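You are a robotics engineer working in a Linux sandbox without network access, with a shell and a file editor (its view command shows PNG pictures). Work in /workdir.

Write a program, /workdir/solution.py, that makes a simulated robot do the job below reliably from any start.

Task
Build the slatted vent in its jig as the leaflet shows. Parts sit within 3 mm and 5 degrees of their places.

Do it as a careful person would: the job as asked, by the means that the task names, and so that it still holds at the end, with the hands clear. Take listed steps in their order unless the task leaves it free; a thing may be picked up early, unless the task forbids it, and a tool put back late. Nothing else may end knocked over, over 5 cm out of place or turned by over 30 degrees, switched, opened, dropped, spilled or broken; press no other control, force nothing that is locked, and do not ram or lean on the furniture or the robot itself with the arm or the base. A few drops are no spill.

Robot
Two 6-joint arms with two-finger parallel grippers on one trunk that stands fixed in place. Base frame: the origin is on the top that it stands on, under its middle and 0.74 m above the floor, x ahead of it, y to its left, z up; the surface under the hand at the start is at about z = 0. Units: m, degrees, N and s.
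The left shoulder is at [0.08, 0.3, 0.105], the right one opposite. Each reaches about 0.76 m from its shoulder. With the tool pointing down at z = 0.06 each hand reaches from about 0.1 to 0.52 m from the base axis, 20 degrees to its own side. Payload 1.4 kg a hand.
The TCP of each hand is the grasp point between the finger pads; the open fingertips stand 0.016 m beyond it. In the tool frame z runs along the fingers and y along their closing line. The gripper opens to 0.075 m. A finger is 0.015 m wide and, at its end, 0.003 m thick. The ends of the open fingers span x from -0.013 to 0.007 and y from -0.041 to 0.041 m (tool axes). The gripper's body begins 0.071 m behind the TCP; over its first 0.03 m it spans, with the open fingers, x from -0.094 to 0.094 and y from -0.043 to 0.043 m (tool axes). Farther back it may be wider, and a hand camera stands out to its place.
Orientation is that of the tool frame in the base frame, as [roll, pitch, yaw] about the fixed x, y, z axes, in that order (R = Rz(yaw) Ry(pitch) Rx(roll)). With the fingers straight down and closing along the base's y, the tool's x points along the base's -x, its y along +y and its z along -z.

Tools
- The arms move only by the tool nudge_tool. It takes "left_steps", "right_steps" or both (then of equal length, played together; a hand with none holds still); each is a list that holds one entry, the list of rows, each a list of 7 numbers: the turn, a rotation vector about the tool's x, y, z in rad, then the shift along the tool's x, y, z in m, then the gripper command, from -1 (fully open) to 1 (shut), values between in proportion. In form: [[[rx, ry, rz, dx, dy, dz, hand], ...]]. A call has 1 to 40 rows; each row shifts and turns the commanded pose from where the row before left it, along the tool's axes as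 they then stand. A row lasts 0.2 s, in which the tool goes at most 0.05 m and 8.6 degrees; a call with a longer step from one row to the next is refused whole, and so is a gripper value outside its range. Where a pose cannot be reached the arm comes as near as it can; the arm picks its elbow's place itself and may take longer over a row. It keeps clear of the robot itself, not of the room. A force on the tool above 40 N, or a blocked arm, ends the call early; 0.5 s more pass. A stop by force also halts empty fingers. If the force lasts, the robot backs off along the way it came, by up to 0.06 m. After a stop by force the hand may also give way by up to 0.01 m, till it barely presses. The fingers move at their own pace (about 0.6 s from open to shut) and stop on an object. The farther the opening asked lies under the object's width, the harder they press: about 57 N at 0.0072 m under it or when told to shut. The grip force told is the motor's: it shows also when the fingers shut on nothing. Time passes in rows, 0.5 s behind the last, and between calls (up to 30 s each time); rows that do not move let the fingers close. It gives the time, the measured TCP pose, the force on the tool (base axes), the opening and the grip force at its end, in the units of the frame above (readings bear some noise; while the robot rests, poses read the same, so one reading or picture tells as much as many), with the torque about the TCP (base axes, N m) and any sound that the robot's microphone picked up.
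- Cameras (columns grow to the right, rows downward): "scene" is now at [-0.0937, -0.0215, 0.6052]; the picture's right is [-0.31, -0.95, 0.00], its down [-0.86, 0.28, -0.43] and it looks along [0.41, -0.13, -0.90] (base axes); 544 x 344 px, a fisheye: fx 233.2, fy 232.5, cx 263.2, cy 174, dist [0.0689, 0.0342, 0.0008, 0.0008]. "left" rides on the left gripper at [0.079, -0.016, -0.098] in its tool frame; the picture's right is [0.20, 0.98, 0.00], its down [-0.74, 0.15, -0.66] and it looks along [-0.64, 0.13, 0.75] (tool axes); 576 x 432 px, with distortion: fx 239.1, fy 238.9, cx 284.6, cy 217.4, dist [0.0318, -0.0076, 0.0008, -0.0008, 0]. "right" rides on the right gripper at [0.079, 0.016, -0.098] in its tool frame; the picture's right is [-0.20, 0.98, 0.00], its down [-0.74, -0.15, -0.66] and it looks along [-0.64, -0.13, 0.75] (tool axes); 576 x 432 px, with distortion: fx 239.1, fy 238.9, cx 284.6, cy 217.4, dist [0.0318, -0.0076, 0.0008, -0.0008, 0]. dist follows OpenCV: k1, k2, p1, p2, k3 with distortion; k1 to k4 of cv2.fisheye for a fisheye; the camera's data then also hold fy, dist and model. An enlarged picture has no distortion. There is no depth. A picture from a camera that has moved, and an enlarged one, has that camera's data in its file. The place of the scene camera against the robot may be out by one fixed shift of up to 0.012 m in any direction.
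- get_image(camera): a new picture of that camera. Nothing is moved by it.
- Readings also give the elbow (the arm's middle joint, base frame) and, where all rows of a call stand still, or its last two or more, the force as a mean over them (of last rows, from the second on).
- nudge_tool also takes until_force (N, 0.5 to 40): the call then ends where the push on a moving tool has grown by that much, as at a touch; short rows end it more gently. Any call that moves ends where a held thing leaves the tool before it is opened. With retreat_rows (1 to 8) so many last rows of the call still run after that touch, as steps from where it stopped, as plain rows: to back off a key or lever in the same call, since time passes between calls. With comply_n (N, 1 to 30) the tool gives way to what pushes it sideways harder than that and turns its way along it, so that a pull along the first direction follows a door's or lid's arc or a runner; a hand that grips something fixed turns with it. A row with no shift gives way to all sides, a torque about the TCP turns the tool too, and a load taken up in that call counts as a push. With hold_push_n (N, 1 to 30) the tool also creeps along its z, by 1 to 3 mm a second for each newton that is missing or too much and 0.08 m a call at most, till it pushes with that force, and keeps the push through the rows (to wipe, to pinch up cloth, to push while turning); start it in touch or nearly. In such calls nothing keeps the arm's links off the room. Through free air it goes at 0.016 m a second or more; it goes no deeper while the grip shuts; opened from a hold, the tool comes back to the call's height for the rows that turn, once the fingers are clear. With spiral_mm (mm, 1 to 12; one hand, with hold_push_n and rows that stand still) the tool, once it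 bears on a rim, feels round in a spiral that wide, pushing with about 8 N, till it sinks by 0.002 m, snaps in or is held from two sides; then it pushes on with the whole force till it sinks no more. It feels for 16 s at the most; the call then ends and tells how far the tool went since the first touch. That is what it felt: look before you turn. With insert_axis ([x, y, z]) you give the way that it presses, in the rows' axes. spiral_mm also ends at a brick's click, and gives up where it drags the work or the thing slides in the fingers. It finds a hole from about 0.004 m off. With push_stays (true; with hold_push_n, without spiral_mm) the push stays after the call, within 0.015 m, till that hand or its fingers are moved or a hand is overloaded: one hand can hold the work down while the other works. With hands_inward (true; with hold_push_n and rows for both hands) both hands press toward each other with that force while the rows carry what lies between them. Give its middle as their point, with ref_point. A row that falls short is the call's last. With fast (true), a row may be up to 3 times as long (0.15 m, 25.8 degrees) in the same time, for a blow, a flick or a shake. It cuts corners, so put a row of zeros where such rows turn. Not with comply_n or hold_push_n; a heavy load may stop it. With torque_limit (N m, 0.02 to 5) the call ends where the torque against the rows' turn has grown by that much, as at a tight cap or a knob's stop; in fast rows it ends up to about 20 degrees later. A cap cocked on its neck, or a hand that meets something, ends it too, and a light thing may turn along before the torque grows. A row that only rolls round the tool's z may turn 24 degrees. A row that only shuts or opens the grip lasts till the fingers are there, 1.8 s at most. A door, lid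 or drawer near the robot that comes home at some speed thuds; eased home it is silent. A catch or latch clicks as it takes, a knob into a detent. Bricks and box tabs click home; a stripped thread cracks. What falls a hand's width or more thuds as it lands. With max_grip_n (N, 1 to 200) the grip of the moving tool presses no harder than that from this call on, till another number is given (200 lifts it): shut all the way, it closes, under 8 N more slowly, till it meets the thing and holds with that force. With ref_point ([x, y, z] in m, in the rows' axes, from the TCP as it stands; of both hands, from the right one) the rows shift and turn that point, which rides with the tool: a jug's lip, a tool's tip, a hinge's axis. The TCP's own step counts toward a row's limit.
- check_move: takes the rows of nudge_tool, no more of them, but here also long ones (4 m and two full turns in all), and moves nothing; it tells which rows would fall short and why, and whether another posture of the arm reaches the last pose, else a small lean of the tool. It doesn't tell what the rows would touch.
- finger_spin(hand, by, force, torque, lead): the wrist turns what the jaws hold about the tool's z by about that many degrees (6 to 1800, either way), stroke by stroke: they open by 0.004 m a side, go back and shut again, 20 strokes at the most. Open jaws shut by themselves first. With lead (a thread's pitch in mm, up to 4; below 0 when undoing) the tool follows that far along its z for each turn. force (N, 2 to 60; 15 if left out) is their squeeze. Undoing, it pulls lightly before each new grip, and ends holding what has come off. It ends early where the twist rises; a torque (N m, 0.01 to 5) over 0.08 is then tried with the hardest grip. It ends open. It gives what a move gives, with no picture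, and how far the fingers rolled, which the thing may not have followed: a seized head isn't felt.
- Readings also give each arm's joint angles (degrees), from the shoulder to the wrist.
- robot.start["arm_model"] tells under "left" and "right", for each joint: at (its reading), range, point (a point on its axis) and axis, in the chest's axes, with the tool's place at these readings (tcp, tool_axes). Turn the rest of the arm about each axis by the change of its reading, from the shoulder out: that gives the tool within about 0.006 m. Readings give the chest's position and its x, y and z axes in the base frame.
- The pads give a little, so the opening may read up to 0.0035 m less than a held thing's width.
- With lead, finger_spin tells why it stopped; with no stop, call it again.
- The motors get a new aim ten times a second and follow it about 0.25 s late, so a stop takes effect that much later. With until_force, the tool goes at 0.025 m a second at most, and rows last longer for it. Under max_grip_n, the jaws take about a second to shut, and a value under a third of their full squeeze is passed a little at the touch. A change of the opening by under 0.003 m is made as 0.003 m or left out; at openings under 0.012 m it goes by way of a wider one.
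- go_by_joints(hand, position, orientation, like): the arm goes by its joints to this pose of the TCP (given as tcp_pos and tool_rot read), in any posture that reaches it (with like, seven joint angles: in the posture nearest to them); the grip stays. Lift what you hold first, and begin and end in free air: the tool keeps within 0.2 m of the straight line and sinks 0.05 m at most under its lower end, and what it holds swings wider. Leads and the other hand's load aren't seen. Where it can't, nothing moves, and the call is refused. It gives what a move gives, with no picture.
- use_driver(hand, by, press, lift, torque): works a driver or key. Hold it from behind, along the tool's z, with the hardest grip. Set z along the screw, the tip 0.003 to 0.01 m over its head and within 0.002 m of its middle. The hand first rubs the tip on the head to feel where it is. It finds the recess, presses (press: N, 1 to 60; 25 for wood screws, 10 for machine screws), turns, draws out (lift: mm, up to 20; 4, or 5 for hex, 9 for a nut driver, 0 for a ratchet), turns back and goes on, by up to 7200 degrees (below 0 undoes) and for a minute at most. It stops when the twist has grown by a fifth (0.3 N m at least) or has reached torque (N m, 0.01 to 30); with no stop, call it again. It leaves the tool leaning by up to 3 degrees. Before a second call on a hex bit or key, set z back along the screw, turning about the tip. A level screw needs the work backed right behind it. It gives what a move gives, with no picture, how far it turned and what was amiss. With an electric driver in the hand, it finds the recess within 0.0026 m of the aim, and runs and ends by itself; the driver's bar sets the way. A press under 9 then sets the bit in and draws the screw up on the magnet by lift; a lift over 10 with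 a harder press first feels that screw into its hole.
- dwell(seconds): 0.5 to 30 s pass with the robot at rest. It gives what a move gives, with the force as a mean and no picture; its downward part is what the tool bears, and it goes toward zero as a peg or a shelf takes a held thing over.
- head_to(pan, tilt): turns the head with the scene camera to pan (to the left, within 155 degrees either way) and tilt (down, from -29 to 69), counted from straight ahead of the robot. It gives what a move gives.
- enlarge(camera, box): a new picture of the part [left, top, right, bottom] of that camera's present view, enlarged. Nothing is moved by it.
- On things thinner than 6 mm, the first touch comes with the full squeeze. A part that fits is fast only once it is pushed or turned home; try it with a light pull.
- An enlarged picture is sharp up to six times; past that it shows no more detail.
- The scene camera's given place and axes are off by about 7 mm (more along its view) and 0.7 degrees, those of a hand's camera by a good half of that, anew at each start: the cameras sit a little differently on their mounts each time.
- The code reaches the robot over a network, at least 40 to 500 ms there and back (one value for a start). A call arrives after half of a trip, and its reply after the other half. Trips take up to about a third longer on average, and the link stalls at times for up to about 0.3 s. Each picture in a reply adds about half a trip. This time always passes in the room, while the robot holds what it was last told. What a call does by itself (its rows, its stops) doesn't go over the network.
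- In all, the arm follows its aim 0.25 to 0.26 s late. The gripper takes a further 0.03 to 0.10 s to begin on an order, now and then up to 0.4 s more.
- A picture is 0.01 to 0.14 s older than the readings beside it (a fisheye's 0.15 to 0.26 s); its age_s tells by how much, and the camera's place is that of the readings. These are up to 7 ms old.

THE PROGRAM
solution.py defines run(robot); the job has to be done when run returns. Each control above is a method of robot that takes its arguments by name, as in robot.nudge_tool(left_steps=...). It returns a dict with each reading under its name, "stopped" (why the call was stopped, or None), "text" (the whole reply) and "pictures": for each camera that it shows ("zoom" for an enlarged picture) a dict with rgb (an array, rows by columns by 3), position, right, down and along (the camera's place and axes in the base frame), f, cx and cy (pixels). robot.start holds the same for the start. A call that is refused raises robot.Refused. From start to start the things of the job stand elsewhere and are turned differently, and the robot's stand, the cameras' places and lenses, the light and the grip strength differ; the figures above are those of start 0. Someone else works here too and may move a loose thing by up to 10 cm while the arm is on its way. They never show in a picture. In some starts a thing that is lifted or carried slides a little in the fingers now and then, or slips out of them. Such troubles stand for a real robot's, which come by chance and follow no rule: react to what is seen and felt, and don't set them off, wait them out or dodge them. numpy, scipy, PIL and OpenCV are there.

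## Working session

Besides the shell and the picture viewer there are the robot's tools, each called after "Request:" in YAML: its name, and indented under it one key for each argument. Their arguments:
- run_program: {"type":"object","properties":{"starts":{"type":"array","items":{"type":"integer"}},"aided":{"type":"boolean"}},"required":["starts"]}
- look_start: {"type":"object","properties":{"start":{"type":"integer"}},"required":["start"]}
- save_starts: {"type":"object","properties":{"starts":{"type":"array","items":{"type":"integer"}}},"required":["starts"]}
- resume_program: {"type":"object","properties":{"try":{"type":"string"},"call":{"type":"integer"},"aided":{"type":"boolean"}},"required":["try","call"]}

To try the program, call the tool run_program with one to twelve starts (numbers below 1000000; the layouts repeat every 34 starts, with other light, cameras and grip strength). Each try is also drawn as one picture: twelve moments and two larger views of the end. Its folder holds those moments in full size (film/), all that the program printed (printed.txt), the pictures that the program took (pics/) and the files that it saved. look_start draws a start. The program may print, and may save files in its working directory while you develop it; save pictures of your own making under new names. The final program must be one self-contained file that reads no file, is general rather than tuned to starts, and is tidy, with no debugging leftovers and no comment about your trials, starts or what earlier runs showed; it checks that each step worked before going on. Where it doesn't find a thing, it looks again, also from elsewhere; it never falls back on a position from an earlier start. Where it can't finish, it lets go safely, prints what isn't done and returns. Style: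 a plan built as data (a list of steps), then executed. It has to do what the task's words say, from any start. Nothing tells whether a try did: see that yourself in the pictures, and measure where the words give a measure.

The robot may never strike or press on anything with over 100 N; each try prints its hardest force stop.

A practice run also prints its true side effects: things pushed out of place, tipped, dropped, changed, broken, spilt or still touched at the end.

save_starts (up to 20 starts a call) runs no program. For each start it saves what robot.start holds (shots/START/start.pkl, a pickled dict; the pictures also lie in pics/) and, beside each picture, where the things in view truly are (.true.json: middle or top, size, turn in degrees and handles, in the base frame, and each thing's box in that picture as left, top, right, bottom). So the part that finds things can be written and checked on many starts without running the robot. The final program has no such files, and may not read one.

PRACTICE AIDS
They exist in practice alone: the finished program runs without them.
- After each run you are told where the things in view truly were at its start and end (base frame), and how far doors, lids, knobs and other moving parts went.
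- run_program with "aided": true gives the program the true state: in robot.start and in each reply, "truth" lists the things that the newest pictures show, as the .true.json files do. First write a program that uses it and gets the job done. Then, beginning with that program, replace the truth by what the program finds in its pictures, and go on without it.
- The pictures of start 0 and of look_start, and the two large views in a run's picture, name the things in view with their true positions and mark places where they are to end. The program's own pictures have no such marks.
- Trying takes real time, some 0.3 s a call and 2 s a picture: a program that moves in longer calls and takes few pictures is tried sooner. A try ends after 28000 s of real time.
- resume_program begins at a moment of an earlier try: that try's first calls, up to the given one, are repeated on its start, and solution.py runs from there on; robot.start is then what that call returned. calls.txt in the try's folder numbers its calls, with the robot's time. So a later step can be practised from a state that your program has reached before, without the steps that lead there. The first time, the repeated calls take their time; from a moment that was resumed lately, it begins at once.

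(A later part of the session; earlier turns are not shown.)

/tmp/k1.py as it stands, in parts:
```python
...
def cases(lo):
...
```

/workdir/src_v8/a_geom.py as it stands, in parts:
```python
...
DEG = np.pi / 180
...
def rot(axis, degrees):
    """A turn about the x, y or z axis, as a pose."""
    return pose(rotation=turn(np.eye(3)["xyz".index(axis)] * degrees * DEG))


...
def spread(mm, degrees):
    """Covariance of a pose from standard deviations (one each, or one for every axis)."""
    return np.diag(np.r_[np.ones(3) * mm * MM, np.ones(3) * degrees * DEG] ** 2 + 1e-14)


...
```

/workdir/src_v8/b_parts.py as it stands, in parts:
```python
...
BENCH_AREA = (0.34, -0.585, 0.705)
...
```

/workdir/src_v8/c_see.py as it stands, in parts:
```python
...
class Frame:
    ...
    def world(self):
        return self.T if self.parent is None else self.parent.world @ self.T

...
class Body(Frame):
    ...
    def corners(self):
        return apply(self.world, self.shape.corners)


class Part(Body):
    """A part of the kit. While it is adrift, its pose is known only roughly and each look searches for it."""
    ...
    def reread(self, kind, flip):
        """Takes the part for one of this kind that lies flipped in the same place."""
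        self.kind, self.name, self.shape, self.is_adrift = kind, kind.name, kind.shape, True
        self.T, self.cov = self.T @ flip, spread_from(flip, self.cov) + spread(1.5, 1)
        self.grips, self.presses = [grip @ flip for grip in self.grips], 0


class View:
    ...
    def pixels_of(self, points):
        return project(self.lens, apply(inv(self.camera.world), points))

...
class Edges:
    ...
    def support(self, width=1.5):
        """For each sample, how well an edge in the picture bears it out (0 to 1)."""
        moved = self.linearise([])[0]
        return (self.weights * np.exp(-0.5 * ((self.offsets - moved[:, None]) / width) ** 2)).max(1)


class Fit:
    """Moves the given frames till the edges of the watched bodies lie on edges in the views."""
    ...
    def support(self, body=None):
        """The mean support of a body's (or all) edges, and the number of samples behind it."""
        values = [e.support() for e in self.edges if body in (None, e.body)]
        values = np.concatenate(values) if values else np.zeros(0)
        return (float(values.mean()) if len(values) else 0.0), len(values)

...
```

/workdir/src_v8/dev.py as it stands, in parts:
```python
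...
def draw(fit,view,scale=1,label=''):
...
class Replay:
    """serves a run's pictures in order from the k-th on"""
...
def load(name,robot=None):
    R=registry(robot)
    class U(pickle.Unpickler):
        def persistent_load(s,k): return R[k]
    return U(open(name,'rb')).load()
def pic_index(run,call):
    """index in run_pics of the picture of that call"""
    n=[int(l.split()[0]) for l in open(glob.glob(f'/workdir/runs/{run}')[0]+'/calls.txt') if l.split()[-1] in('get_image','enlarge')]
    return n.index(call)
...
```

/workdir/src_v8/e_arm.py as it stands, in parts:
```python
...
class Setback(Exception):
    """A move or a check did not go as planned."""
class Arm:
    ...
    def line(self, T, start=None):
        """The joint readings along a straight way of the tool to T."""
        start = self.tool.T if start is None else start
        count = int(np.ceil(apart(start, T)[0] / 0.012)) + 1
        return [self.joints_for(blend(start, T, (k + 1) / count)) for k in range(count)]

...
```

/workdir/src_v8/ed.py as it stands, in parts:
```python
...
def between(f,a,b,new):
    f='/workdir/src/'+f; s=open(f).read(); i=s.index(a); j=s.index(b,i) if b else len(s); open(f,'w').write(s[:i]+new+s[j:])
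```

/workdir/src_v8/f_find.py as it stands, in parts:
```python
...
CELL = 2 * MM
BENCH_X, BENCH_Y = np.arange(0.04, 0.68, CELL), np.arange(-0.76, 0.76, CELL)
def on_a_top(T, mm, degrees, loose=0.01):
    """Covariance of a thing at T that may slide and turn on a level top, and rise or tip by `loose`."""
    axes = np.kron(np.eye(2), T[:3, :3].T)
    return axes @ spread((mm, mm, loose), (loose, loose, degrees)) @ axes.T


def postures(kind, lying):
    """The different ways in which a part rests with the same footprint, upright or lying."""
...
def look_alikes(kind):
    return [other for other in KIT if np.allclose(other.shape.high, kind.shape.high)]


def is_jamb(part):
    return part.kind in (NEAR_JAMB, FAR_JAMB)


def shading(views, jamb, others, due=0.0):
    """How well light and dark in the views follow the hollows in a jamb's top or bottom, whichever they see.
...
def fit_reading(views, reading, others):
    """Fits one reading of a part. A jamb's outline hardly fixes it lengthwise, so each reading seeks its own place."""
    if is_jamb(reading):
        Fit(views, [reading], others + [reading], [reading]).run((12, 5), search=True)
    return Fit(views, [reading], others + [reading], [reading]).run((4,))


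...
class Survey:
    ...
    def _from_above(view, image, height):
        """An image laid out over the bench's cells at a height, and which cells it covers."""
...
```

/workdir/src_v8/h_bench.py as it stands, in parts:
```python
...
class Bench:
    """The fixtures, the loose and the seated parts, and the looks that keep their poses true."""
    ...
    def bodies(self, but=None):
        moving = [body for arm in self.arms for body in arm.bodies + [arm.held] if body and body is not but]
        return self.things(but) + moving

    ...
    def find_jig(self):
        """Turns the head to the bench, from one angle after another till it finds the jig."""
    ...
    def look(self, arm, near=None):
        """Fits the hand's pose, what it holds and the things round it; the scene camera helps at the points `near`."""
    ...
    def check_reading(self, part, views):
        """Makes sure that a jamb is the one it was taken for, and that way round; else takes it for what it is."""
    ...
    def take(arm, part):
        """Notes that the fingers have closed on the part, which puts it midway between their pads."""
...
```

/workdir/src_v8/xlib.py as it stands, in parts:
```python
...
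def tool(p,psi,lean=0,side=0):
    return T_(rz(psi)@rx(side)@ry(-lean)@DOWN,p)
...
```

```bash
cd /workdir; cat src/g_plan.py; cat src/i_grip.py
```

```text
# ---------------------------------------------------------------- the plan

# A step seats one part; its figures are in the jig's axes, in mm and degrees.
#   home     the part's place
#   way_out  leads from there to where the part first meets its guides
#   ways_in  to be tried in turn: shifts and tilts from home at which the part is set on and then worked in
#   nestle   the side to which it is held while it goes home, so as to leave room for later parts
#   anchors  points on earlier parts that take it
Step = namedtuple("Step", "name kind home way_out ways_in nestle anchors")
LEVEL = (0, 0, 0)


def step(name, kind, place, facing, way_out, anchors=(), ways_in=None, nestle=(0, 0, 0)):
    poses = [[inv(facing) @ step_pose(np.r_[np.array(shift) * MM, np.array(tilt) * DEG]) @ facing
              for shift, tilt in way] for way in ways_in or [[(way_out, LEVEL)]]]
    return Step(name, kind, pose(np.array(place) * MM) @ facing, np.array(way_out) * MM, poses, np.array(nestle) * MM,
                [(host, np.array(point) * MM) for host, point in anchors])


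ALONG, ACROSS, SLANT = rot("z", -90), pose(), rot("x", 45)
SIDES = {"near": -1, "far": 1}
ENDS = {"left": 1, "right": -1}
UP_THE_SLANT = unit((0, -1, 1))
STEEP, GENTLE = (-1.5, -7, 0), (-1.5, -4, 0)
CORNER_FIRST = [[((-0.8, -2.5, 10.7), STEEP), ((-7, -2, 7), STEEP), ((-6, 2.5, 5.5), STEEP), ((-2.5, 1.5, -2), LEVEL)],
                [((0, -2.5, 10.4), GENTLE), ((-4, 2, 6), GENTLE), ((-1.5, 1.5, -2), LEVEL)]]
DOWN_THE_SLANT = [[(UP_THE_SLANT * SLAT_SLIDE, LEVEL), (UP_THE_SLANT * (SLAT_SLIDE - 12), LEVEL)]]


def on_jambs(y):
    return [(f"{side} jamb", (sign * JAMB_X, y, FRAME_TOP)) for side, sign in SIDES.items()]


def on_dowels(sides, ends):
    return [(f"{side} {end} dowel", (SIDES[side] * JAMB_X, ENDS[end] * DOWEL_Y, FRAME_TOP + 11))
            for side in sides for end in ends]


PLAN = (
    [step(kind.name, kind, (sign * JAMB_X, 0, 35), ALONG, (0, 0, JIG_TOP - GROOVE_FLOOR), ways_in=CORNER_FIRST)
     for kind, sign in ((NEAR_JAMB, -1), (FAR_JAMB, 1))]
    + [step(f"{end} end board", BOARD, (0, sign * BOARD_Y, 35), ACROSS, (0, 0, 46), on_jambs(sign * BOARD_Y))
       for end, sign in ENDS.items()]
    + [step(f"slat {k + 1}", SLAT, (0, mouth + 19.7, 38.3), SLANT, UP_THE_SLANT * SLAT_SLIDE, on_jambs(mouth),
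            ways_in=DOWN_THE_SLANT) for k, mouth in enumerate(SLAT_MOUTHS)]
    + [step(f"{side} {end} dowel", DOWEL, (x * JAMB_X, y * DOWEL_Y, FRAME_TOP + 19 - DOWEL_SLIDE), ACROSS,
            (0, 0, DOWEL_SLIDE), [(f"{side} jamb", (x * JAMB_X, y * DOWEL_Y, FRAME_TOP))])
       for end, y in ENDS.items() for side, x in SIDES.items()]
    + [step(f"{side} long facing", LONG_FACING, (sign * JAMB_X, 0, FRAME_TOP + 6), ALONG, (0, 0, 38 - DOWEL_SLIDE),
            on_dowels([side], ENDS), nestle=(sign * 2, 0, 0)) for side, sign in SIDES.items()]
    + [step(f"{end} short facing", SHORT_FACING, (0, sign * DOWEL_Y, FRAME_TOP + 6), ACROSS, (0, 0, 32 - DOWEL_SLIDE),
            on_dowels(SIDES, [end]), nestle=(0, sign * 3, 0)) for end, sign in ENDS.items()])
STEPS = {entry.name: entry for entry in PLAN}


def interim_step(kind, home, drop):
    """A step that lets a part down by `drop` into a place outside the frame."""
    above = inv(home) @ shifted(home, drop * UP)
    return Step(f"{kind.name} to be put aside", kind, home, drop * UP, [[above]], np.zeros(3), [])


# ---------------------------------------------------------------- holds

# A hold gives the tool's pose in the part's frame, and the part's equal turns with which it may be used.
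# A stand is how an arm takes or gives up a hold at one place: with which of those turns, with what tilt
# and opening of the hand, and how far short of home.
Hold = namedtuple("Hold", "cost tool twins")
Stand = namedtuple("Stand", "cost arm hold twin tilt opening short")
LIFT = 0.075
TILTS = (0, 4, -4, 8, -8, 12, -12)


def cheapest(options, count=None):
    return sorted(filter(None, options), key=lambda option: option.cost)[:count]


def width_in(kind, tool):
    """How wide a part is between the fingers of a tool at this pose in the part's frame."""
    return kind.shape.size_in(inv(tool))[1]


def upright_twins(kind):
    return [twin for twin in kind.twins if twin[2, 2] > 0.9]


def hold_from_above(top, depth, offset, heading, lean):
    height = top - depth + 5.6 * MM * abs(np.sin(lean * DEG))
    return pointing_down((offset, 0, height), heading, lean) @ pose(-FINGERTIP)


def holds(kind):
    """The holds in which a part can be seated: upright, by its faces."""
    twins = upright_twins(kind)
    headings = (0, 180) if len(twins) == 1 else (0,)
    return cheapest(Hold(abs(offset) / 25 + abs(lean) / 20,
                         hold_from_above(kind.shape.high[2], kind.grip_depth * MM, offset * MM, heading, lean), twins)
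                    for offset, lean, heading in itertools.product(kind.grip_offsets, kind.leans, headings))


def resting_holds(part):
    """The holds of a part from above, however it rests."""
    posture = posture_of(part)
    length, _, height = part.shape.size_in(posture)
    depth, reach = min(height - 2.4 * MM, 16 * MM), min(length / 2 - 7 * MM, 0.1)
    offsets = np.linspace(-0.9, 0.9, 7) * reach
    return cheapest(Hold(abs(offset) / 0.06 + abs(lean) / 20,
                         inv(posture) @ hold_from_above(height / 2, depth, offset, heading, lean), [pose()])
                    for offset, lean, heading in itertools.product(offsets, (0, 15, -15, 30), (0, 180)))


def tilted(tool, degrees):
    """The tool, tipped to one side about its fingertips."""
    return tool @ pose(FINGERTIP) @ rot("x", degrees) @ pose(-FINGERTIP)


def drawn_back(tool, distance):
    return tool @ pose((0, 0, -distance))


def reach_cost(arm, tool):
    room = room_of(arm.joints_for(tool)) / DEG
    return np.inf if room < 2.5 else max(0.0, 10 - room) / 5


def clearance_cost(clearance):
    return np.inf if clearance < 0 else max(0.0, 1 - clearance / (4 * MM))


def sight_cost(arm, tool, height, obstacles):
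    """The cost of things that hide from the hand's camera the point that much above the fingertips."""
    ray = np.linspace(apply(tool, FINGERTIP) + height * UP, (tool @ arm.camera.T)[:3, 3], 20)
    return 1.5 * (obstacles.distances(ray).min() < 0)


def clearance_coming_down(arm, tool, opening, obstacles):
    joints = arm.joints_for(tool)
    return min(arm.clearance(arm.raised(joints, height), opening, obstacles) for height in (0, 0.015, 0.03))


def lifted(arm, tool, height, opening, obstacles):
    """Readings that hold the tool that much higher (leaning out if it must), with a clear way there; or None."""
    start = arm.joints_for(tool)
    for share in (0, 0.2, 0.4, 0.6, 0.8, 1):
        straight = arm.joints_for(shifted(tool, (0, 0, (1 - share) * height)))
        way = np.linspace(arm.raised(straight, share * height), start, 6)[:max(1, int(height / 0.022))]
        if (room_of(straight) >= min(room_of(start), 6 * DEG) - DEG
                and all(arm.clearance(joints, opening, obstacles) >= 0 for joints in way)):
            return way[0]
    return None


# ---------------------------------------------------------------- ways

# A way brings a part to its seat, or nearer to it. Its legs are done in turn.
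Way = namedtuple("Way", "cost legs")
Pick = namedtuple("Pick", "part stand")
Seat = namedtuple("Seat", "step stand")
HandOver = namedtuple("HandOver", "place giver stand")
Push = namedtuple("Push", "part stand shift")
LetDown = namedtuple("LetDown", "arm")
NO_WAY = Way(9.0, [])


class Planner:
    """Chooses the part, the hands and the holds for a step, and the routes through the air."""

    TUCKED = np.array([0, -10, 85, 82, 0, 0]) * DEG
    RUN_UP = 0.06

    def __init__(self, bench):
        self.bench = bench
        self.failed = []

    def obstacles(self, without=None):
        return Obstacles(self.bench.things(but=without))

    def distrust(self, way):
        """Makes the holds of a way that has failed less welcome."""
        self.failed += [leg.stand for leg in way.legs[:1] if not isinstance(leg, LetDown)]

    def _doubt(self, arm, hold):
        return 0.7 * sum(stand.arm is arm and np.allclose(stand.hold.tool, hold.tool) for stand in self.failed)

    def way_for(self, step):
        """What to do next for a step. Fallen parts come first: those in the way, then those that it can use."""
        for arm in self.bench.arms:
            if arm.held:
                return (arm.held.kind is step.kind and self.way_from_hand(step, arm)) or self.way_to_rest(arm)
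        if step.name in self.bench.seated:
            return self.way_to_press(step)
        home = self.bench.seat(step)
        room = Obstacles([Part(step.kind, home), Part(step.kind, shifted(home, self.bench.way_out(step)))])
        for part in self.bench.loose:
            if part.is_adrift and part.kind is not step.kind and room.distances(
                    apply(part.world, part.shape.points), floor=False).min() < 5 * MM:
                for take in cheapest(self._takes(part, resting_holds(part), 1), 1):
                    return Way(take.cost, [Pick(part, take)])
        parts = [part for part in self.bench.loose if part.kind is step.kind]
        for group in ([part for part in parts if part.is_adrift], [part for part in parts if not part.is_adrift]):
            upright = [part for part in group if posture_of(part)[2, 2] > 0.9]
            way = self.straight_way(step, upright)
            if way.cost > 4:
                way = self.way_by_spot(step, upright, way.cost - 2 if way.legs else way.cost) or way
            if not way.legs:
                way = self.way_by_both_hands(step, group) or way
            if way.cost > 5:
                way = self.way_to_ease(group) or way
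            if way.legs:
                return way
        self.bench.doubt(parts)
        raise Setback(f"no hand can bring the {step.name} to its place")

    # -- stands

    def stand_at(self, arm, kind, T, hold, obstacles, budget, tilts=TILTS):
        """The best stand for this hold of a part that rests at T, or None."""
        best, base = None, hold.cost + self._doubt(arm, hold)
        for stand in cheapest(Stand(base + abs(tilt) / 4 + reach_cost(arm, tilted(T @ twin @ hold.tool, tilt)),
                                    arm, hold, twin, tilt, None, 0)
                              for twin, tilt in itertools.product(hold.twins, tilts) if base + abs(tilt) / 4 < budget):
            if stand.cost >= budget:
                break
            tool = tilted(T @ stand.twin @ hold.tool, stand.tilt)
            sight = sight_cost(arm, tool, 0.028, obstacles)
            for spare, extra in ((20 * MM, 0), (13 * MM, 0.3)):
                opening = width_in(kind, hold.tool) + spare
                cost = stand.cost + sight + extra + clearance_cost(clearance_coming_down(arm, tool, opening, obstacles))
                if cost < budget and lifted(arm, tool, LIFT, opening, obstacles) is not None:
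                    best, budget = stand._replace(cost=cost, opening=opening), cost
        return best

    def stand_in_seat(self, arm, step, hold, obstacles, budget):
        """The best stand for bringing the step's part to its seat in this hold, or None."""
        home, way_out = self.bench.seat(step), self.bench.way_out(step)
        opening = max(width_in(step.kind, hold.tool) + 10 * MM, 14 * MM)
        best = None
        for twin in hold.twins if hold.cost < budget else []:
            tool = home @ twin @ hold.tool
            entry = home @ step.ways_in[0][0] @ twin @ hold.tool
            reach = hold.cost + max(reach_cost(arm, tool), reach_cost(arm, shifted(entry, (0, 0, 0.01))))
            for short in np.arange(0, 0.6 * np.linalg.norm(way_out), 2 * MM):
                if reach + short / 0.01 >= budget:
                    break
                joints = arm.joints_for(shifted(tool, unit(way_out) * short))
                cost = reach + short / 0.01 + clearance_cost(arm.clearance(joints, opening, obstacles) + MM)
                if cost < budget and lifted(arm, entry, LIFT / 2, opening, obstacles) is not None:
                    best, budget = Stand(cost, arm, hold, twin, 0, opening, short), cost
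        return best

    def stand_to_touch(self, part, points, obstacles):
        """The best stand for leading the shut fingertips through these points, or None."""
        leans, sides = (0, 15, -15, 30, 40), (0, 15, -15, 30, -30, 40, -40)
        options = [(abs(lean) / 20 + abs(side) / 20, arm,
                    [pointing_down(point, heading, lean, side) @ pose(-FINGERTIP) for point in points])
                   for arm, heading, lean, side in itertools.product(self.bench.arms, range(0, 360, 15), leans, sides)]
        best, budget = None, 6
        for cost, arm, tools in sorted(options, key=lambda option: option[0]):
            if cost < budget:
                cost += reach_cost(arm, tools[0]) + reach_cost(arm, tools[-1])
            if cost < budget:
                cost += clearance_cost(min([clearance_coming_down(arm, tools[0], 0, self.obstacles())]
                                           + [arm.clearance(arm.joints_for(tool), 0, obstacles) for tool in tools[1:]]))
            if cost < budget and lifted(arm, tools[0], LIFT, 0, obstacles) is not None:
                best, budget = Stand(cost, arm, Hold(0, inv(part.world) @ tools[0], []), pose(), 0, 0, 0), cost
        return best

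    def _takes(self, part, choice, count, without=None):
        """For each arm, the best few stands for taking a part where it rests."""
        obstacles, tilts = self.obstacles(without), TILTS if part.parent is None else (0,)
        return [stand for arm in self.bench.arms for stand in cheapest(
            (self.stand_at(arm, part.kind, part.world, hold, obstacles, 6, tilts) for hold in choice), count)]

    # -- ways with one hand

    def straight_way(self, step, parts):
        """Takes one of the parts straight to the step's seat."""
        best = NO_WAY
        for part in parts:
            obstacles, others = self.obstacles(), self.obstacles(without=part)
            for hold, arm in itertools.product(holds(step.kind), self.bench.arms):
                change = 0.4 * arm.is_parked - hold.cost
                take = self.stand_at(arm, step.kind, part.world, hold, obstacles, best.cost - 0.4 * arm.is_parked,
                                     TILTS if part.parent is None else (0,))
                give = take and self.stand_in_seat(arm, step, hold, others, best.cost - take.cost - change)
                if give:
                    best = Way(take.cost + give.cost + change, [Pick(part, take), Seat(step, give)])
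        return best

    def _spots(self, part, posture, jig_too):
        """Free poses for the part on the bench (and amid the jig), with their distances; the nearest first."""
        jig, (length, width, height), found = self.bench.jig.T, part.shape.size_in(posture), []
        on_jig = jig @ pose((0, 0, JIG_TOP * MM))
        on_bench = [pose((x, jig[1, 3] + y, 0))
                    for x, y in itertools.product(np.arange(0.13, 0.52, 0.025), np.arange(-0.5, 0.55, 0.05))]
        arms = [Body("arm", LINK_SHAPES[0], pose(base)) for base in ARM_BASE.values()]
        around = Obstacles(self.bench.things(but=part) + arms)
        fallen = Obstacles([other for other in self.bench.loose if other.is_adrift and other is not part])
        outline = box(np.linspace(*both(length / 2), 24), both(width / 2), [0])
        midway = (jig[:2, 3] + part.world[:2, 3]) / 2
        for place, yaw in itertools.product([on_jig] * jig_too + on_bench, range(0, 360, 15)):
            T, foot = place @ rot("z", yaw), 0.016 if place is on_jig else 0.003
            column = np.vstack([apply(T, outline) + UP * z for z in (foot, SHELF_UNDERSIDE)])
            if around.distances(column, floor=False).min() > 0.015 and fallen.distances(column, False).min() > 0.028:
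                found.append((np.linalg.norm(T[:2, 3] - midway), shifted(T, UP * height / 2) @ posture))
        return sorted(found, key=lambda entry: entry[0])

    def _putting_down(self, kind, T, drop=6 * MM):
        return interim_step(kind, inv(self.bench.jig.T) @ T, drop)

    def way_by_spot(self, step, parts, budget):
        """Sets a part down where a second hold can take it to the seat; or None."""
        kind, best = step.kind, None
        for part in parts if kind not in (SLAT, DOWEL) else []:
            others = self.obstacles(without=part)
            lasts = cheapest((self.stand_in_seat(arm, step, hold, others, 3)
                              for hold, arm in itertools.product(holds(kind)[:16], self.bench.arms)), 3)
            takes = cheapest(self._takes(part, holds(kind), 4), 4)
            for distance, T in self._spots(part, pose(), True) if takes and lasts else []:
                for take, last in itertools.product(takes, lasts):
                    cost = (0.3 * take.cost - take.hold.cost + last.cost - last.hold.cost
                            + 3 * distance + 0.3 * (take.arm is not last.arm))
                    left = budget - cost
                    give = self.stand_at(take.arm, kind, T, take.hold, others, left - last.hold.cost, (0,))
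                    again = give and self.stand_at(last.arm, kind, T, last.hold, others, left - give.cost, (0,))
                    if again:
                        budget = cost + give.cost + again.cost
                        best = Way(max(budget, take.cost), [Pick(part, take), Seat(self._putting_down(kind, T), give)])
        return best

    def way_to_rest(self, arm):
        """Puts what an arm holds into a free place of its holder, on a free spot, or else straight down."""
        part, obstacles, hold = arm.held, self.obstacles(), Hold(0, inv(arm.held.T), [pose()])
        posture = min(all_postures(part.kind), key=lambda posture: (posture @ hold.tool)[2, 2])
        steps = [self._putting_down(part.kind, T) for _, T in self._spots(part, posture, False)]
        if posture[2, 2] > 0.9:
            steps = [self._putting_down(part.kind, T, 12 * MM) for T in self.bench.free_places(part.kind)] + steps
            hold = hold._replace(twins=upright_twins(part.kind))
        gives = ((step, self.stand_in_seat(arm, step, hold, obstacles, budget))
                 for budget, step in itertools.product((2, 6), steps))
        for step, give in itertools.islice((entry for entry in gives if entry[1]), 12):
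            entry = self.bench.seat(step) @ step.ways_in[0][0] @ give.twin @ hold.tool
            if self.route(arm, lifted(arm, entry, LIFT / 2, arm.opening, obstacles)):
                return Way(give.cost, [Seat(step, give)])
        return Way(NO_WAY.cost, [LetDown(arm)])

    def way_to_press(self, step):
        """Presses on a seated part where it stands out most."""
        part, axis = self.bench.seated[step.name], unit(self.bench.way_out(step))
        along = part.world[:3, 0] * np.sign(part.world[:3, 0] @ axis)
        top = part.world[:3, 3] + axis * part.shape.high[2]
        for share in (0.6, 0.4, 0):
            point = top + along * share * (part.shape.high[0] - 5 * MM) + 5 * MM * UP
            stand = self.stand_to_touch(part, [point, point - axis * part.stand_out], self.obstacles(without=part))
            if stand:
                shift = self.bench.jig.T[:3, :3] @ step.nestle * 2.5 - axis * (part.stand_out + 4 * MM) - 5 * MM * UP
                return Way(stand.cost, [Push(part, stand, shift)])
        raise Setback(f"no hand can press the {step.name} home")

    def way_to_ease(self, parts):
        """Makes one of the parts, which are hard to take, easier to take; or None."""
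        options = []
        for part in parts:
            now = self._hardness(part)
            if now > 2:
                options += [*self._rakes(part, now - 0.5), *self._clearings(part, now - 0.5)]
        return next(iter(cheapest(options)), None)

    def _hardness(self, part, without=None):
        choice = holds(part.kind) if posture_of(part)[2, 2] > 0.9 else resting_holds(part)
        return min((take.cost for take in self._takes(part, choice, 1, without)), default=NO_WAY.cost)

    def _rakes(self, part, budget):
        """Ways that push a part over the bench, to where it is easier to take."""
        posture, T, others = posture_of(part), part.T, self.obstacles(without=part)
        rest, size = part.world @ inv(posture), part.shape.size_in(posture)
        for angle, length in itertools.product(range(0, 360, 45), (0.045, 0.09)) if part.parent is None else []:
            local = rot("z", angle)[:3, 0]
            way, half = unit(rest[:3, :3] @ local * (1, 1, 0)), 0.5 / np.abs(local / size).max()
            swept = np.vstack([apply(T, part.shape.points[::5]) + way * far
                               for far in np.arange(0.01, length + 0.012, 0.01)])
            if others.distances(swept + 3 * MM * UP, floor=False).min() < 0:
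                continue
            part.T = shifted(T, way * length)
            after, part.T = self._hardness(part) + 10 * length + 0.3 * (angle % 180 != 90), T
            for gap in (0.012, 0.018) if after < budget else []:
                start = rest[:3, 3] - way * (half + gap) + UP * (min(6 * MM, 0.55 * size[2]) - size[2] / 2)
                if stand := self.stand_to_touch(part, np.linspace(start, start + way * (gap + length), 4), others):
                    yield Way(after + stand.cost / 2, [Push(part, stand, way * (gap + length))])

    def _clearings(self, part, budget):
        """Ways that take up a neighbour which keeps the fingers from a part."""
        for other in self.bench.loose:
            gap = Obstacles([part]).distances(apply(other.world, other.shape.points), floor=False).min()
            if other is not part and other.parent is None and gap < 0.025:
                after = self._hardness(part, without=other) + 1
                for take in self._takes(other, resting_holds(other), 1) if after < budget else []:
                    yield Way(after + take.cost / 2, [Pick(other, take)])

    # -- ways with both hands

    def way_by_both_hands(self, step, parts):
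        """Takes a part as it lies and passes it to the other hand, if possible in a hold fit for the seat; or None."""
        pairs = []
        for part in parts:
            others = self.obstacles(without=part)
            lasts = [self.stand_in_seat(arm, step, hold, others, 5) or Stand(hold.cost + 5, arm, hold, pose(), 0, 0, 0)
                     for hold, arm in itertools.product(holds(step.kind)[:24], self.bench.arms)]
            pairs += [(take, last, [Pick(part, take)])
                      for take, last in itertools.product(self._takes(part, resting_holds(part), 24), lasts)]
        return self._passing(step.kind, pairs)

    def way_from_hand(self, step, arm):
        """Seats the part that an arm holds, or passes it to a hand that can; or None."""
        obstacles, hold = self.obstacles(), Hold(0, inv(arm.held.T), upright_twins(step.kind))
        give = self.stand_in_seat(arm, step, hold, obstacles, 5)
        if give:
            return Way(give.cost, [Seat(step, give)])
        first = Stand(0, arm, hold, pose(), 0, arm.opening + 0.02, 0)
        lasts = cheapest(self.stand_in_seat(other, step, hold, obstacles, 5)
                         for hold, other in itertools.product(holds(step.kind), self.bench.arms))
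        return self._passing(step.kind, [(first, last, []) for last in lasts])

    def _passing(self, kind, pairs):
        """The way through the cheapest pair of stands in which a part can pass from one hand to the other, or None."""
        pairs = sorted((pair for pair in pairs if pair[0].arm is not pair[1].arm),
                       key=lambda pair: pair[0].cost + pair[1].cost)
        for (first, last, legs), twin in itertools.product(pairs[:600], kind.twins[::1 + len(kind.twins) // 24]):
            stand = last._replace(twin=twin, opening=width_in(kind, last.hold.tool) + 22 * MM)
            place = self._meeting_place(kind, first, stand) if self._hands_fit(first, stand) else None
            if place is not None:
                return Way(first.cost, legs + [HandOver(place, first.arm, stand)])
        return None

    @staticmethod
    def _hands_fit(first, second):
        """Whether two hands keep clear of each other while one comes up to a part and the other leaves it."""
        for away, near in ((0, 0), (0, 0.02), (0.02, 0), (0, 0.045), (0.045, 0)):
            T = inv(drawn_back(first.hold.tool, away)) @ drawn_back(second.twin @ second.hold.tool, near)
            if (first.arm.gap_to(second.arm, T, first.opening, second.opening) < 6 * MM
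                    or second.arm.gap_to(first.arm, inv(T), second.opening, first.opening) < 6 * MM):
                return False
        return True

    def _meeting_place(self, kind, *stands):
        """A pose of the part in the air at which both hands, each from its own side, reach it with ease; or None.

        The second hand should see the part against the bench rather than against the wooden wall behind it.
        """
        obstacles, options = self.obstacles(), []
        for yaw, pitch, roll in itertools.product(range(0, 360, 30), range(-60, 61, 30), range(0, 360, 15)):
            R = rot("z", yaw) @ rot("y", pitch) @ rot("x", roll)
            tools = [(stand.arm, R @ stand.twin @ stand.hold.tool) for stand in stands]
            if all(tool[2, 2] < 0.1 and tool[1, 2] * ARM_BASE[arm.hand][1] < 0 for arm, tool in tools):
                ahead, _, upward = (tools[1][1] @ stands[1].arm.camera.T)[:3, 2]
                for place in ((0.26, 0, 0.2), (0.34, 0, 0.17)):
                    ends = [(arm, arm.joints_for(drawn_back(shifted(tool, place), back)))
                            for arm, tool in tools for back in (0, self.RUN_UP)]
                    room = min(room_of(joints) for _, joints in ends) / DEG
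                    if room > 8:
                        cost = max(0, 16 - room) / 12 + upward + 0.5 * max(0, ahead)
                        options.append((cost, shifted(R, place), ends))
        for _, T, ends in sorted(options, key=lambda option: option[0]):
            if (obstacles.distances(apply(T, kind.shape.points[::5])).min() > 0.02
                    and all(arm.clearance(joints, 0.06, obstacles) > 0.012 for arm, joints in ends)):
                return T
        return None

    # -- routes

    def route(self, arm, goal):
        """Readings that lead clear of everything to the goal, or None. From beneath a shelf it first draws back."""
        if goal is None:
            return None
        other = [body for each in self.bench.arms if each is not arm for body in each.bodies + [each.held] if body]
        obstacles = Obstacles(self.bench.things() + other)
        load = apply(arm.held.T, arm.held.shape.points[::5]) if arm.held else None

        def clearance(joints):
            gap = arm.clearance(joints, arm.opening, obstacles)
            if load is not None:
                points = apply(arm.pose_at(joints), load)
                gap = min(gap, obstacles.distances(points).min() - 3 * MM, arm.gap_to_itself(joints, points) - 5 * MM)
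            return gap

        def tucked(joints, share):
            return joints + share * (self.TUCKED - joints) * [0, 1, 1, 1, 1, 0]

        ends = [(arm.pose_at(joints)[:3, 3], clearance(joints)) for joints in (arm.joints, goal)]
        starts = [arm.joints] + [arm.joints_for(shifted(arm.tool.T, (-back, 0, 0))) for back in (0.04, 0.08, 0.13)]
        starts = [start for start in starts if room_of(start) > 0] or starts[:1]
        tucks = sorted(itertools.product((0, 0.15, 0.35, 0.6, 1), repeat=2), key=sum)
        least, best = -8 * MM, None
        for start, (first, last) in itertools.product(starts, tucks):
            path, worst = [arm.joints, start, tucked(start, first), tucked(goal, last), goal], 0.0
            for joints in (joints for a, b in zip(path, path[1:])
                           for joints in np.linspace(a, b, int(np.abs(b - a).max() / (2.5 * DEG)) + 2)[1:]):
                place = arm.pose_at(joints)[:3, 3]
                need = min(0.015, *(gap - 2 * MM + 0.2 * np.linalg.norm(place - end) for end, gap in ends))
                worst = min(worst, clearance(joints) - need)
                if worst <= least:
                    break
            if worst > least:
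                least, best = worst, path[1:]
            if least == 0:
                break
        return best
```

```bash
cd /workdir; cat > /tmp/e1.py <<'E'
exec(open('/workdir/src/ed.py').read())
between('h_bench.py','    def check_reading(self, part, views):','    @staticmethod\n    def take(arm, part):','''    def check_reading(self, part, views):
        """Makes sure that a part is the one it was taken for, and that way round; else takes it for what it is."""
        def is_unchanged(kind, flip):
            return kind is part.kind and flip is flips[0]

        def evidence(kind, flip):
            reading = Part(kind, part.T @ flip, part.parent, spread((5, 1, 1), (1, 0.7, 0.7)))
            edges = fit_reading(views, reading, others).evidence()
            if not is_jamb(part):
                return edges + 5 * is_unchanged(kind, flip)
            return (edges + 1.5 * shading(views, reading, others, due=0.33)
                    + 15 * (kind is part.kind) + 35 * is_unchanged(kind, flip))

        flips, others = postures(part.kind, False), self.bodies(but=part)
        if len(flips) == 1:
            return
        kinds = [kind for kind in look_alikes(part.kind) if self.seated.get(kind.name, part) is part]
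        kind, flip = max(itertools.product(kinds, flips), key=lambda reading: evidence(*reading))
        if is_unchanged(kind, flip):
            return
        if kind is not part.kind:
            self.loose = [other for other in self.loose if other.kind is not kind]
        if part in self.seated.values():
            self.seated = {name: other for name, other in self.seated.items() if other is not part}
            self.loose.append(part)
        part.reread(kind, flip)
        raise Setback(f"the {part.name} had been misread")

''')
E
cat src/ed.py; python3 /tmp/e1.py; diff src/h_bench.py src_v8/h_bench.py
```

```text
def sub(f,a,b,n=1):
    f='/workdir/src/'+f; s=open(f).read(); assert s.count(a)>=1,(f,a); open(f,'w').write(s.replace(a,b) if n==0 else s.replace(a,b,n))
def between(f,a,b,new):
    f='/workdir/src/'+f; s=open(f).read(); i=s.index(a); j=s.index(b,i) if b else len(s); open(f,'w').write(s[:i]+new+s[j:])
274c274
<         """Makes sure that a part is the one it was taken for, and that way round; else takes it for what it is."""
---
>         """Makes sure that a jamb is the one it was taken for, and that way round; else takes it for what it is."""
276c276
<             return kind is part.kind and flip is flips[0]
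---
>             return kind is part.kind and flip is BOX_TURNS[0]
280,283c280
<             edges = fit_reading(views, reading, others).evidence()
<             if not is_jamb(part):
<                 return edges + 5 * is_unchanged(kind, flip)
<             return (edges + 1.5 * shading(views, reading, others, due=0.33)
---
>             return (fit_reading(views, reading, others).evidence() + 1.5 * shading(views, reading, others, due=0.33)
286,287c283
<         flips, others = postures(part.kind, False), self.bodies(but=part)
<         if len(flips) == 1:
---
>         if not is_jamb(part):
288a285
>         others = self.bodies(but=part)
290,299c287,293
<         kind, flip = max(itertools.product(kinds, flips), key=lambda reading: evidence(*reading))
<         if is_unchanged(kind, flip):
<             return
<         if kind is not part.kind:
<             self.loose = [other for other in self.loose if other.kind is not kind]
<         if part in self.seated.values():
<             self.seated = {name: other for name, other in self.seated.items() if other is not part}
<             self.loose.append(part)
<         part.reread(kind, flip)
<         raise Setback(f"the {part.name} had been misread")
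---
>         kind, flip = max(itertools.product(kinds, BOX_TURNS), key=lambda reading: evidence(*reading))
>         if not is_unchanged(kind, flip):
>             self.loose = [other for other in self.loose if other is part or other.kind is not kind]
>             if self.seated.pop(part.name, None):
>                 self.loose.append(part)
>             part.reread(kind, flip)
>             raise Setback(f"the {part.name} had been misread")
```

```bash
cd /workdir; cat > /tmp/k4.py <<'E'
# a wrong belief (flipped facing) before the look: is it caught?  a right one: is it kept?
__name__='x'; exec(open('/tmp/k1.py').read())
from collections import Counter
N=Counter()
for run,what,c,up in list(cases(28))[int(sys.argv[1])::2]:
  for wrong in (1,0):
    try:
        R=Replay(run,pic_index(run,c)); b,arm,a,k,st=load(f'runs/{run}/lk/{c:04d}.pkl',R)
        if what=='offer': part=[o.held for o in b.arms if o.held][0]
        elif what=='seated': continue
        else: part=min((p for p in b.loose if p.shape.colour=='green'),key=lambda p:np.linalg.norm(p.world[:3,3]-arm.tool.T[:3,3]+(0,0,.07)))
        if wrong: part.T=part.T@rot('x',180)
        fit=b.look(arm,*a); sup=fit.support(part)
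        try: b.check_reading(part,fit.views); r='kept'
        except Setback as e: r='reread'
        N[part.name,wrong,r]+=1
        if (r=='kept')==bool(wrong): print(run,what,c,part.name,'wrong' if wrong else 'right',r,np.round(sup,2),flush=True)
    except Exception as e: print(run,what,c,repr(e))
print(N)
E
(timeout 560 python3 /tmp/k4.py 0 > /tmp/k4_0.txt 2>&1 & timeout 560 python3 /tmp/k4.py 1 > /tmp/k4_1.txt 2>&1; wait); cat /tmp/k4_0.txt /tmp/k4_1.txt
```

```text
028_start55 pick 1197 short facing wrong kept [ 0.7 86. ]
028_start60 pick 856 short facing wrong kept [ 0.63 78.  ]
028_start61 pick 659 long facing wrong kept [ 0.88 58.  ]
028_start61 pick 700 short facing wrong kept [ 0.7 88. ]
028_start63 pick 669 long facing wrong kept [ 0.94 69.  ]
028_start63 pick 699 long facing wrong kept [ 0.91 63.  ]
028_start63 pick 806 short facing wrong kept [ 0.68 86.  ]
028_start64 pick 576 long facing wrong kept [ 0.94 74.  ]
028_start64 pick 605 long facing wrong kept [ 0.91 68.  ]
028_start64 pick 687 short facing wrong kept [ 0.31 86.  ]
028_start65 pick 561 long facing wrong kept [ 0.93 60.  ]
028_start65 offer 601 long facing wrong kept [0.52 5.  ]
029_start34 pick 633 long facing wrong kept [ 0.82 72.  ]
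029_start36 pick 718 short facing wrong kept [ 0.66 88.  ]
029_start41 pick 630 long facing wrong kept [ 0.88 75.  ]
029_start41 pick 678 long facing wrong kept [ 0.85 69.  ]
029_start43 pick 755 short facing wrong kept [ 0.65 90.  ]
029_start45 pick 670 long facing wrong kept [ 0.89 71.  ]
029_start47 pick 672 long facing wrong kept [ 0.89 60.  ]
029_start64 pick 559 long facing wrong kept [ 0.94 74.  ]
029_start64 pick 588 long facing wrong kept [ 0.92 69.  ]
029_start64 pick 717 short facing wrong kept [ 0.63 68.  ]
Counter({('short facing', 0, 'kept'): 31, ('short facing', 1, 'reread'): 23, ('long facing', 0, 'kept'): 22, ('long facing', 1, 'kept'): 14, ('long facing', 1, 'reread'): 8, ('short facing', 1, 'kept'): 8})
028_start54 pick 615 long facing wrong kept [ 0.79 74.  ]
028_start54 pick 657 long facing wrong kept [ 0.85 60.  ]
028_start54 pick 750 short facing wrong kept [ 0.68 90.  ]
028_start57 pick 782 short facing wrong kept [ 0.65 85.  ]
028_start60 pick 753 long facing wrong kept [ 0.91 71.  ]
028_start60 pick 793 long facing wrong kept [ 0.91 68.  ]
028_start64 pick 668 short facing wrong kept [ 0.25 93.  ]
028_start64 pick 705 short facing wrong kept [ 0.34 67.  ]
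028_start65 pick 586 long facing wrong kept [ 0.83 96.  ]
029_start34 pick 606 long facing wrong kept [ 0.89 66.  ]
029_start34 pick 760 short facing wrong kept [ 0.76 65.  ]
029_start36 pick 609 long facing wrong kept [ 0.91 69.  ]
029_start36 pick 647 long facing wrong kept [ 0.88 64.  ]
029_start47 pick 613 long facing wrong kept [ 0.92 74.  ]
029_start47 pick 649 long facing wrong kept [ 0.9 60. ]
029_start47 pick 875 short facing wrong kept [ 0.64 82.  ]
029_start52 pick 593 long facing wrong kept [ 0.87 58.  ]
029_start58 pick 704 long facing wrong kept [ 0.9 76. ]
029_start58 pick 748 long facing wrong kept [ 0.89 69.  ]
029_start64 pick 687 short facing wrong kept [ 0.14 89.  ]
Counter({('short facing', 0, 'kept'): 27, ('long facing', 0, 'kept'): 26, ('short facing', 1, 'reread'): 20, ('long facing', 1, 'kept'): 13, ('long facing', 1, 'reread'): 13, ('short facing', 1, 'kept'): 7})
```

```bash
cd /workdir; cat /tmp/c11.py; python3 /tmp/c11.py 033_start80; sed -n 1,45p runs/033_start80/calls.txt; python3 /tmp/f1.py 033_start80
```

```text
# frame checks in the middle of unaided runs (after a slip): which parts pass if all 18 are claimed
exec(open('/tmp/c10.py').read().split('N=list')[0])
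for run in sys.argv[1:]:
    calls=[l.split() for l in open(f'runs/{run}/calls.txt')]
    E=[int(c[0]) for c in calls if c[-1]=='enlarge']; runs=[[E[0]]]
    for e in E[1:]:
        if e==runs[-1][-1]+1: runs[-1].append(e)
        else: runs.append([e])
    print(run,[r for r in runs if len(r)>1])
033_start80 [[20, 21, 22, 23], [725, 726, 727, 728, 729], [765, 766, 767, 768, 769], [773, 774], [903, 904, 905, 906, 907, 908, 909]]
1 1.2 s nudge_tool
2 1.3 s get_image
3 3.3 s nudge_tool
4 3.4 s get_image
5 4.9 s nudge_tool
6 5.0 s get_image
7 13.4 s nudge_tool
8 21.1 s nudge_tool
9 22.4 s nudge_tool
10 22.5 s get_image
11 24.0 s nudge_tool
12 24.1 s get_image
13 25.6 s nudge_tool
14 25.8 s get_image
15 34.1 s nudge_tool
16 41.8 s nudge_tool
17 43.0 s head_to
18 44.1 s dwell
19 44.3 s get_image
20 44.5 s enlarge
21 44.7 s enlarge
22 44.9 s enlarge
23 45.1 s enlarge
24 80.7 s nudge_tool
25 80.8 s get_image
26 85.0 s nudge_tool
27 85.1 s get_image
28 94.6 s nudge_tool
29 95.6 s nudge_tool
30 102.1 s nudge_tool
31 102.2 s get_image
32 106.3 s nudge_tool
33 106.4 s get_image
34 115.4 s nudge_tool
35 122.5 s nudge_tool
36 122.6 s get_image
37 125.9 s nudge_tool
38 126.0 s get_image
39 128.3 s nudge_tool
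40 128.4 s get_image
41 130.7 s nudge_tool
42 130.8 s get_image
43 134.9 s nudge_tool
44 135.1 s get_image
45 136.9 s nudge_tool
033_start80 l y0.21 177-110=67 | l y0.31 170-96=74 | s y-0.49 118-55=63 | s y-0.64 32-24=8
```

```bash
cd /workdir; cat > /tmp/f2.py <<'E'
exec(open('/workdir/src/dev.py').read())
run='033_start80'
R=Replay(run,pic_index(run,20)-1); B=Bench(R,[])
_fr=fit_reading
def fit_reading(v,r,o):
    f=_fr(v,r,o)
    if r.shape.colour=='green' and r.T[1,3]<-0.58: print(r.name,(r.T[:3,3]*1e3).round(),'up %.0f'%r.T[2,2],'yaw %.0f'%(np.arctan2(r.T[1,0],r.T[0,0])/DEG),'ev %.1f'%f.evidence(),np.round(f.support(),2))
    global V; V=v
    return f
B.find_jig()
for p in B.loose:
    if p.shape.colour=='green': print(p.name,(p.T[:3,3]*1e3).round(),p.T[2,2].round())
p=min(B.loose,key=lambda p:p.T[1,3]); ims=[]
for flip in postures(p.kind,False):
    r=Part(p.kind,p.T@flip,None,on_a_top(p.T,4,3)); o=B.bodies(but=p); f=Fit(V,[r],o+[r],[r]).run((4,))
    c=V[0].pixels_of(r.corners()).mean(0).astype(int)*3
    im=draw(f,V[0],3); ims.append(im[max(c[1]-250,0):c[1]+250,max(c[0]-300,0):c[0]+300]); print(r.T[2,2],f.evidence())
cv2.imwrite('pics/m.png',np.hstack(ims))
E
python3 /tmp/f2.py
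```

```text
short facing [ 263. -627.    6.] up 1 yaw 129 ev 17.5 [  0.42 148.  ]
short facing [ 264. -629.    6.] up -1 yaw 129 ev 24.9 [  0.47 146.  ]
short facing [ 263. -627.    6.] up 1 yaw 129 ev 16.5 [  0.41 148.  ]
short facing [ 264. -629.    6.] up -1 yaw 129 ev 24.3 [  0.47 146.  ]
short facing [ 263. -627.    6.] up 1 yaw 129 ev 18.6 [  0.43 148.  ]
short facing [ 264. -629.    6.] up -1 yaw 129 ev 26.1 [  0.48 146.  ]
short facing [ 263. -627.    6.] up 1 yaw 129 ev 17.1 [  0.42 148.  ]
short facing [ 264. -629.    6.] up -1 yaw 129 ev 25.0 [  0.47 146.  ]
short facing [ 271. -636.    6.] up 1 yaw 129 ev 32.3 [  0.52 148.  ]
short facing [ 273. -639.    6.] up -1 yaw 129 ev 23.8 [  0.46 146.  ]
short facing [ 263. -627.    6.] up 1 yaw 129 ev 16.5 [  0.41 148.  ]
short facing [ 264. -629.    6.] up -1 yaw 129 ev 24.3 [  0.47 146.  ]
long facing [362. 213.   6.] 1.0
long facing [285. 311.   6.] 1.0
short facing [ 460. -494.    6.] 1.0
short facing [ 271. -636.    6.] 1.0
0.9999999999957273 32.38123796631853
-0.9999999999932759 26.515864635140403
```

View /workdir/pics/m.png

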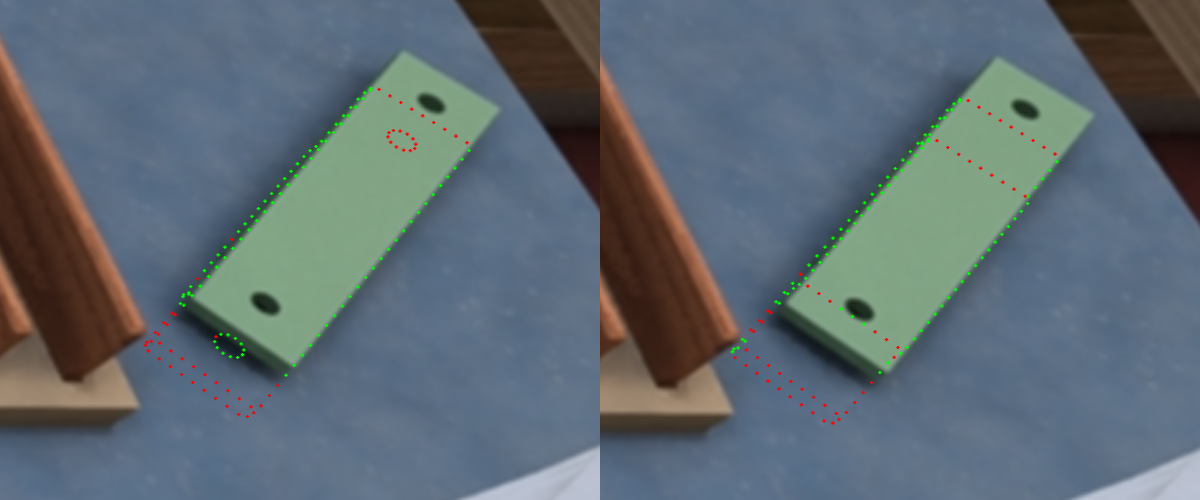

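```bash
cd /workdir; cat > /tmp/f3.py <<'E'
exec(open('/workdir/src/dev.py').read())
ims=[]
for run in sys.argv[1:]:
    calls=[l.split() for l in open(f'runs/{run}/calls.txt')]
    first=[int(c[0]) for c in calls if c[-1]=='enlarge'][0]
    R=Replay(run,pic_index(run,first)-1); B=Bench(R,[]); got=[]
    B.find_missing=lambda s,**k:got.append(s); B.find_jig(); S=got[0]
    L,C=zip(*[S._from_above(v,v.rgb,0) for v in S.views])
    im=np.clip(sum(L)/np.maximum(sum(C),1)[...,None],0,255).astype(np.uint8)[:,:,::-1].copy()
    y0=B.jig.T[1,3]; print(run,B.jig.T[:2,3])
    for y in BENCH_AREA[1:]:
        u=int((y0+y-BENCH_Y[0])/CELL); cv2.line(im,(u,0),(u,400),(0,255,255),1)
    im=im[::-1,::-1].copy(); cv2.putText(im,'%s y0=%.2f'%(run,y0),(5,15),0,0.5,(0,255,255),1); ims.append(im)
cv2.imwrite('pics/m.png',np.vstack([np.hstack(ims[i:i+2]) for i in range(0,len(ims),2)]))
E
python3 /tmp/f3.py 033_start80 033_start79 033_start81 033_start82 033_start83 033_start84
```

```text
033_start80 [ 0.31 -0.11]
033_start79 [0.31 0.01]
033_start81 [0.32 0.  ]
033_start82 [ 0.32 -0.01]
033_start83 [ 0.33 -0.  ]
033_start84 [0.32 0.03]
```

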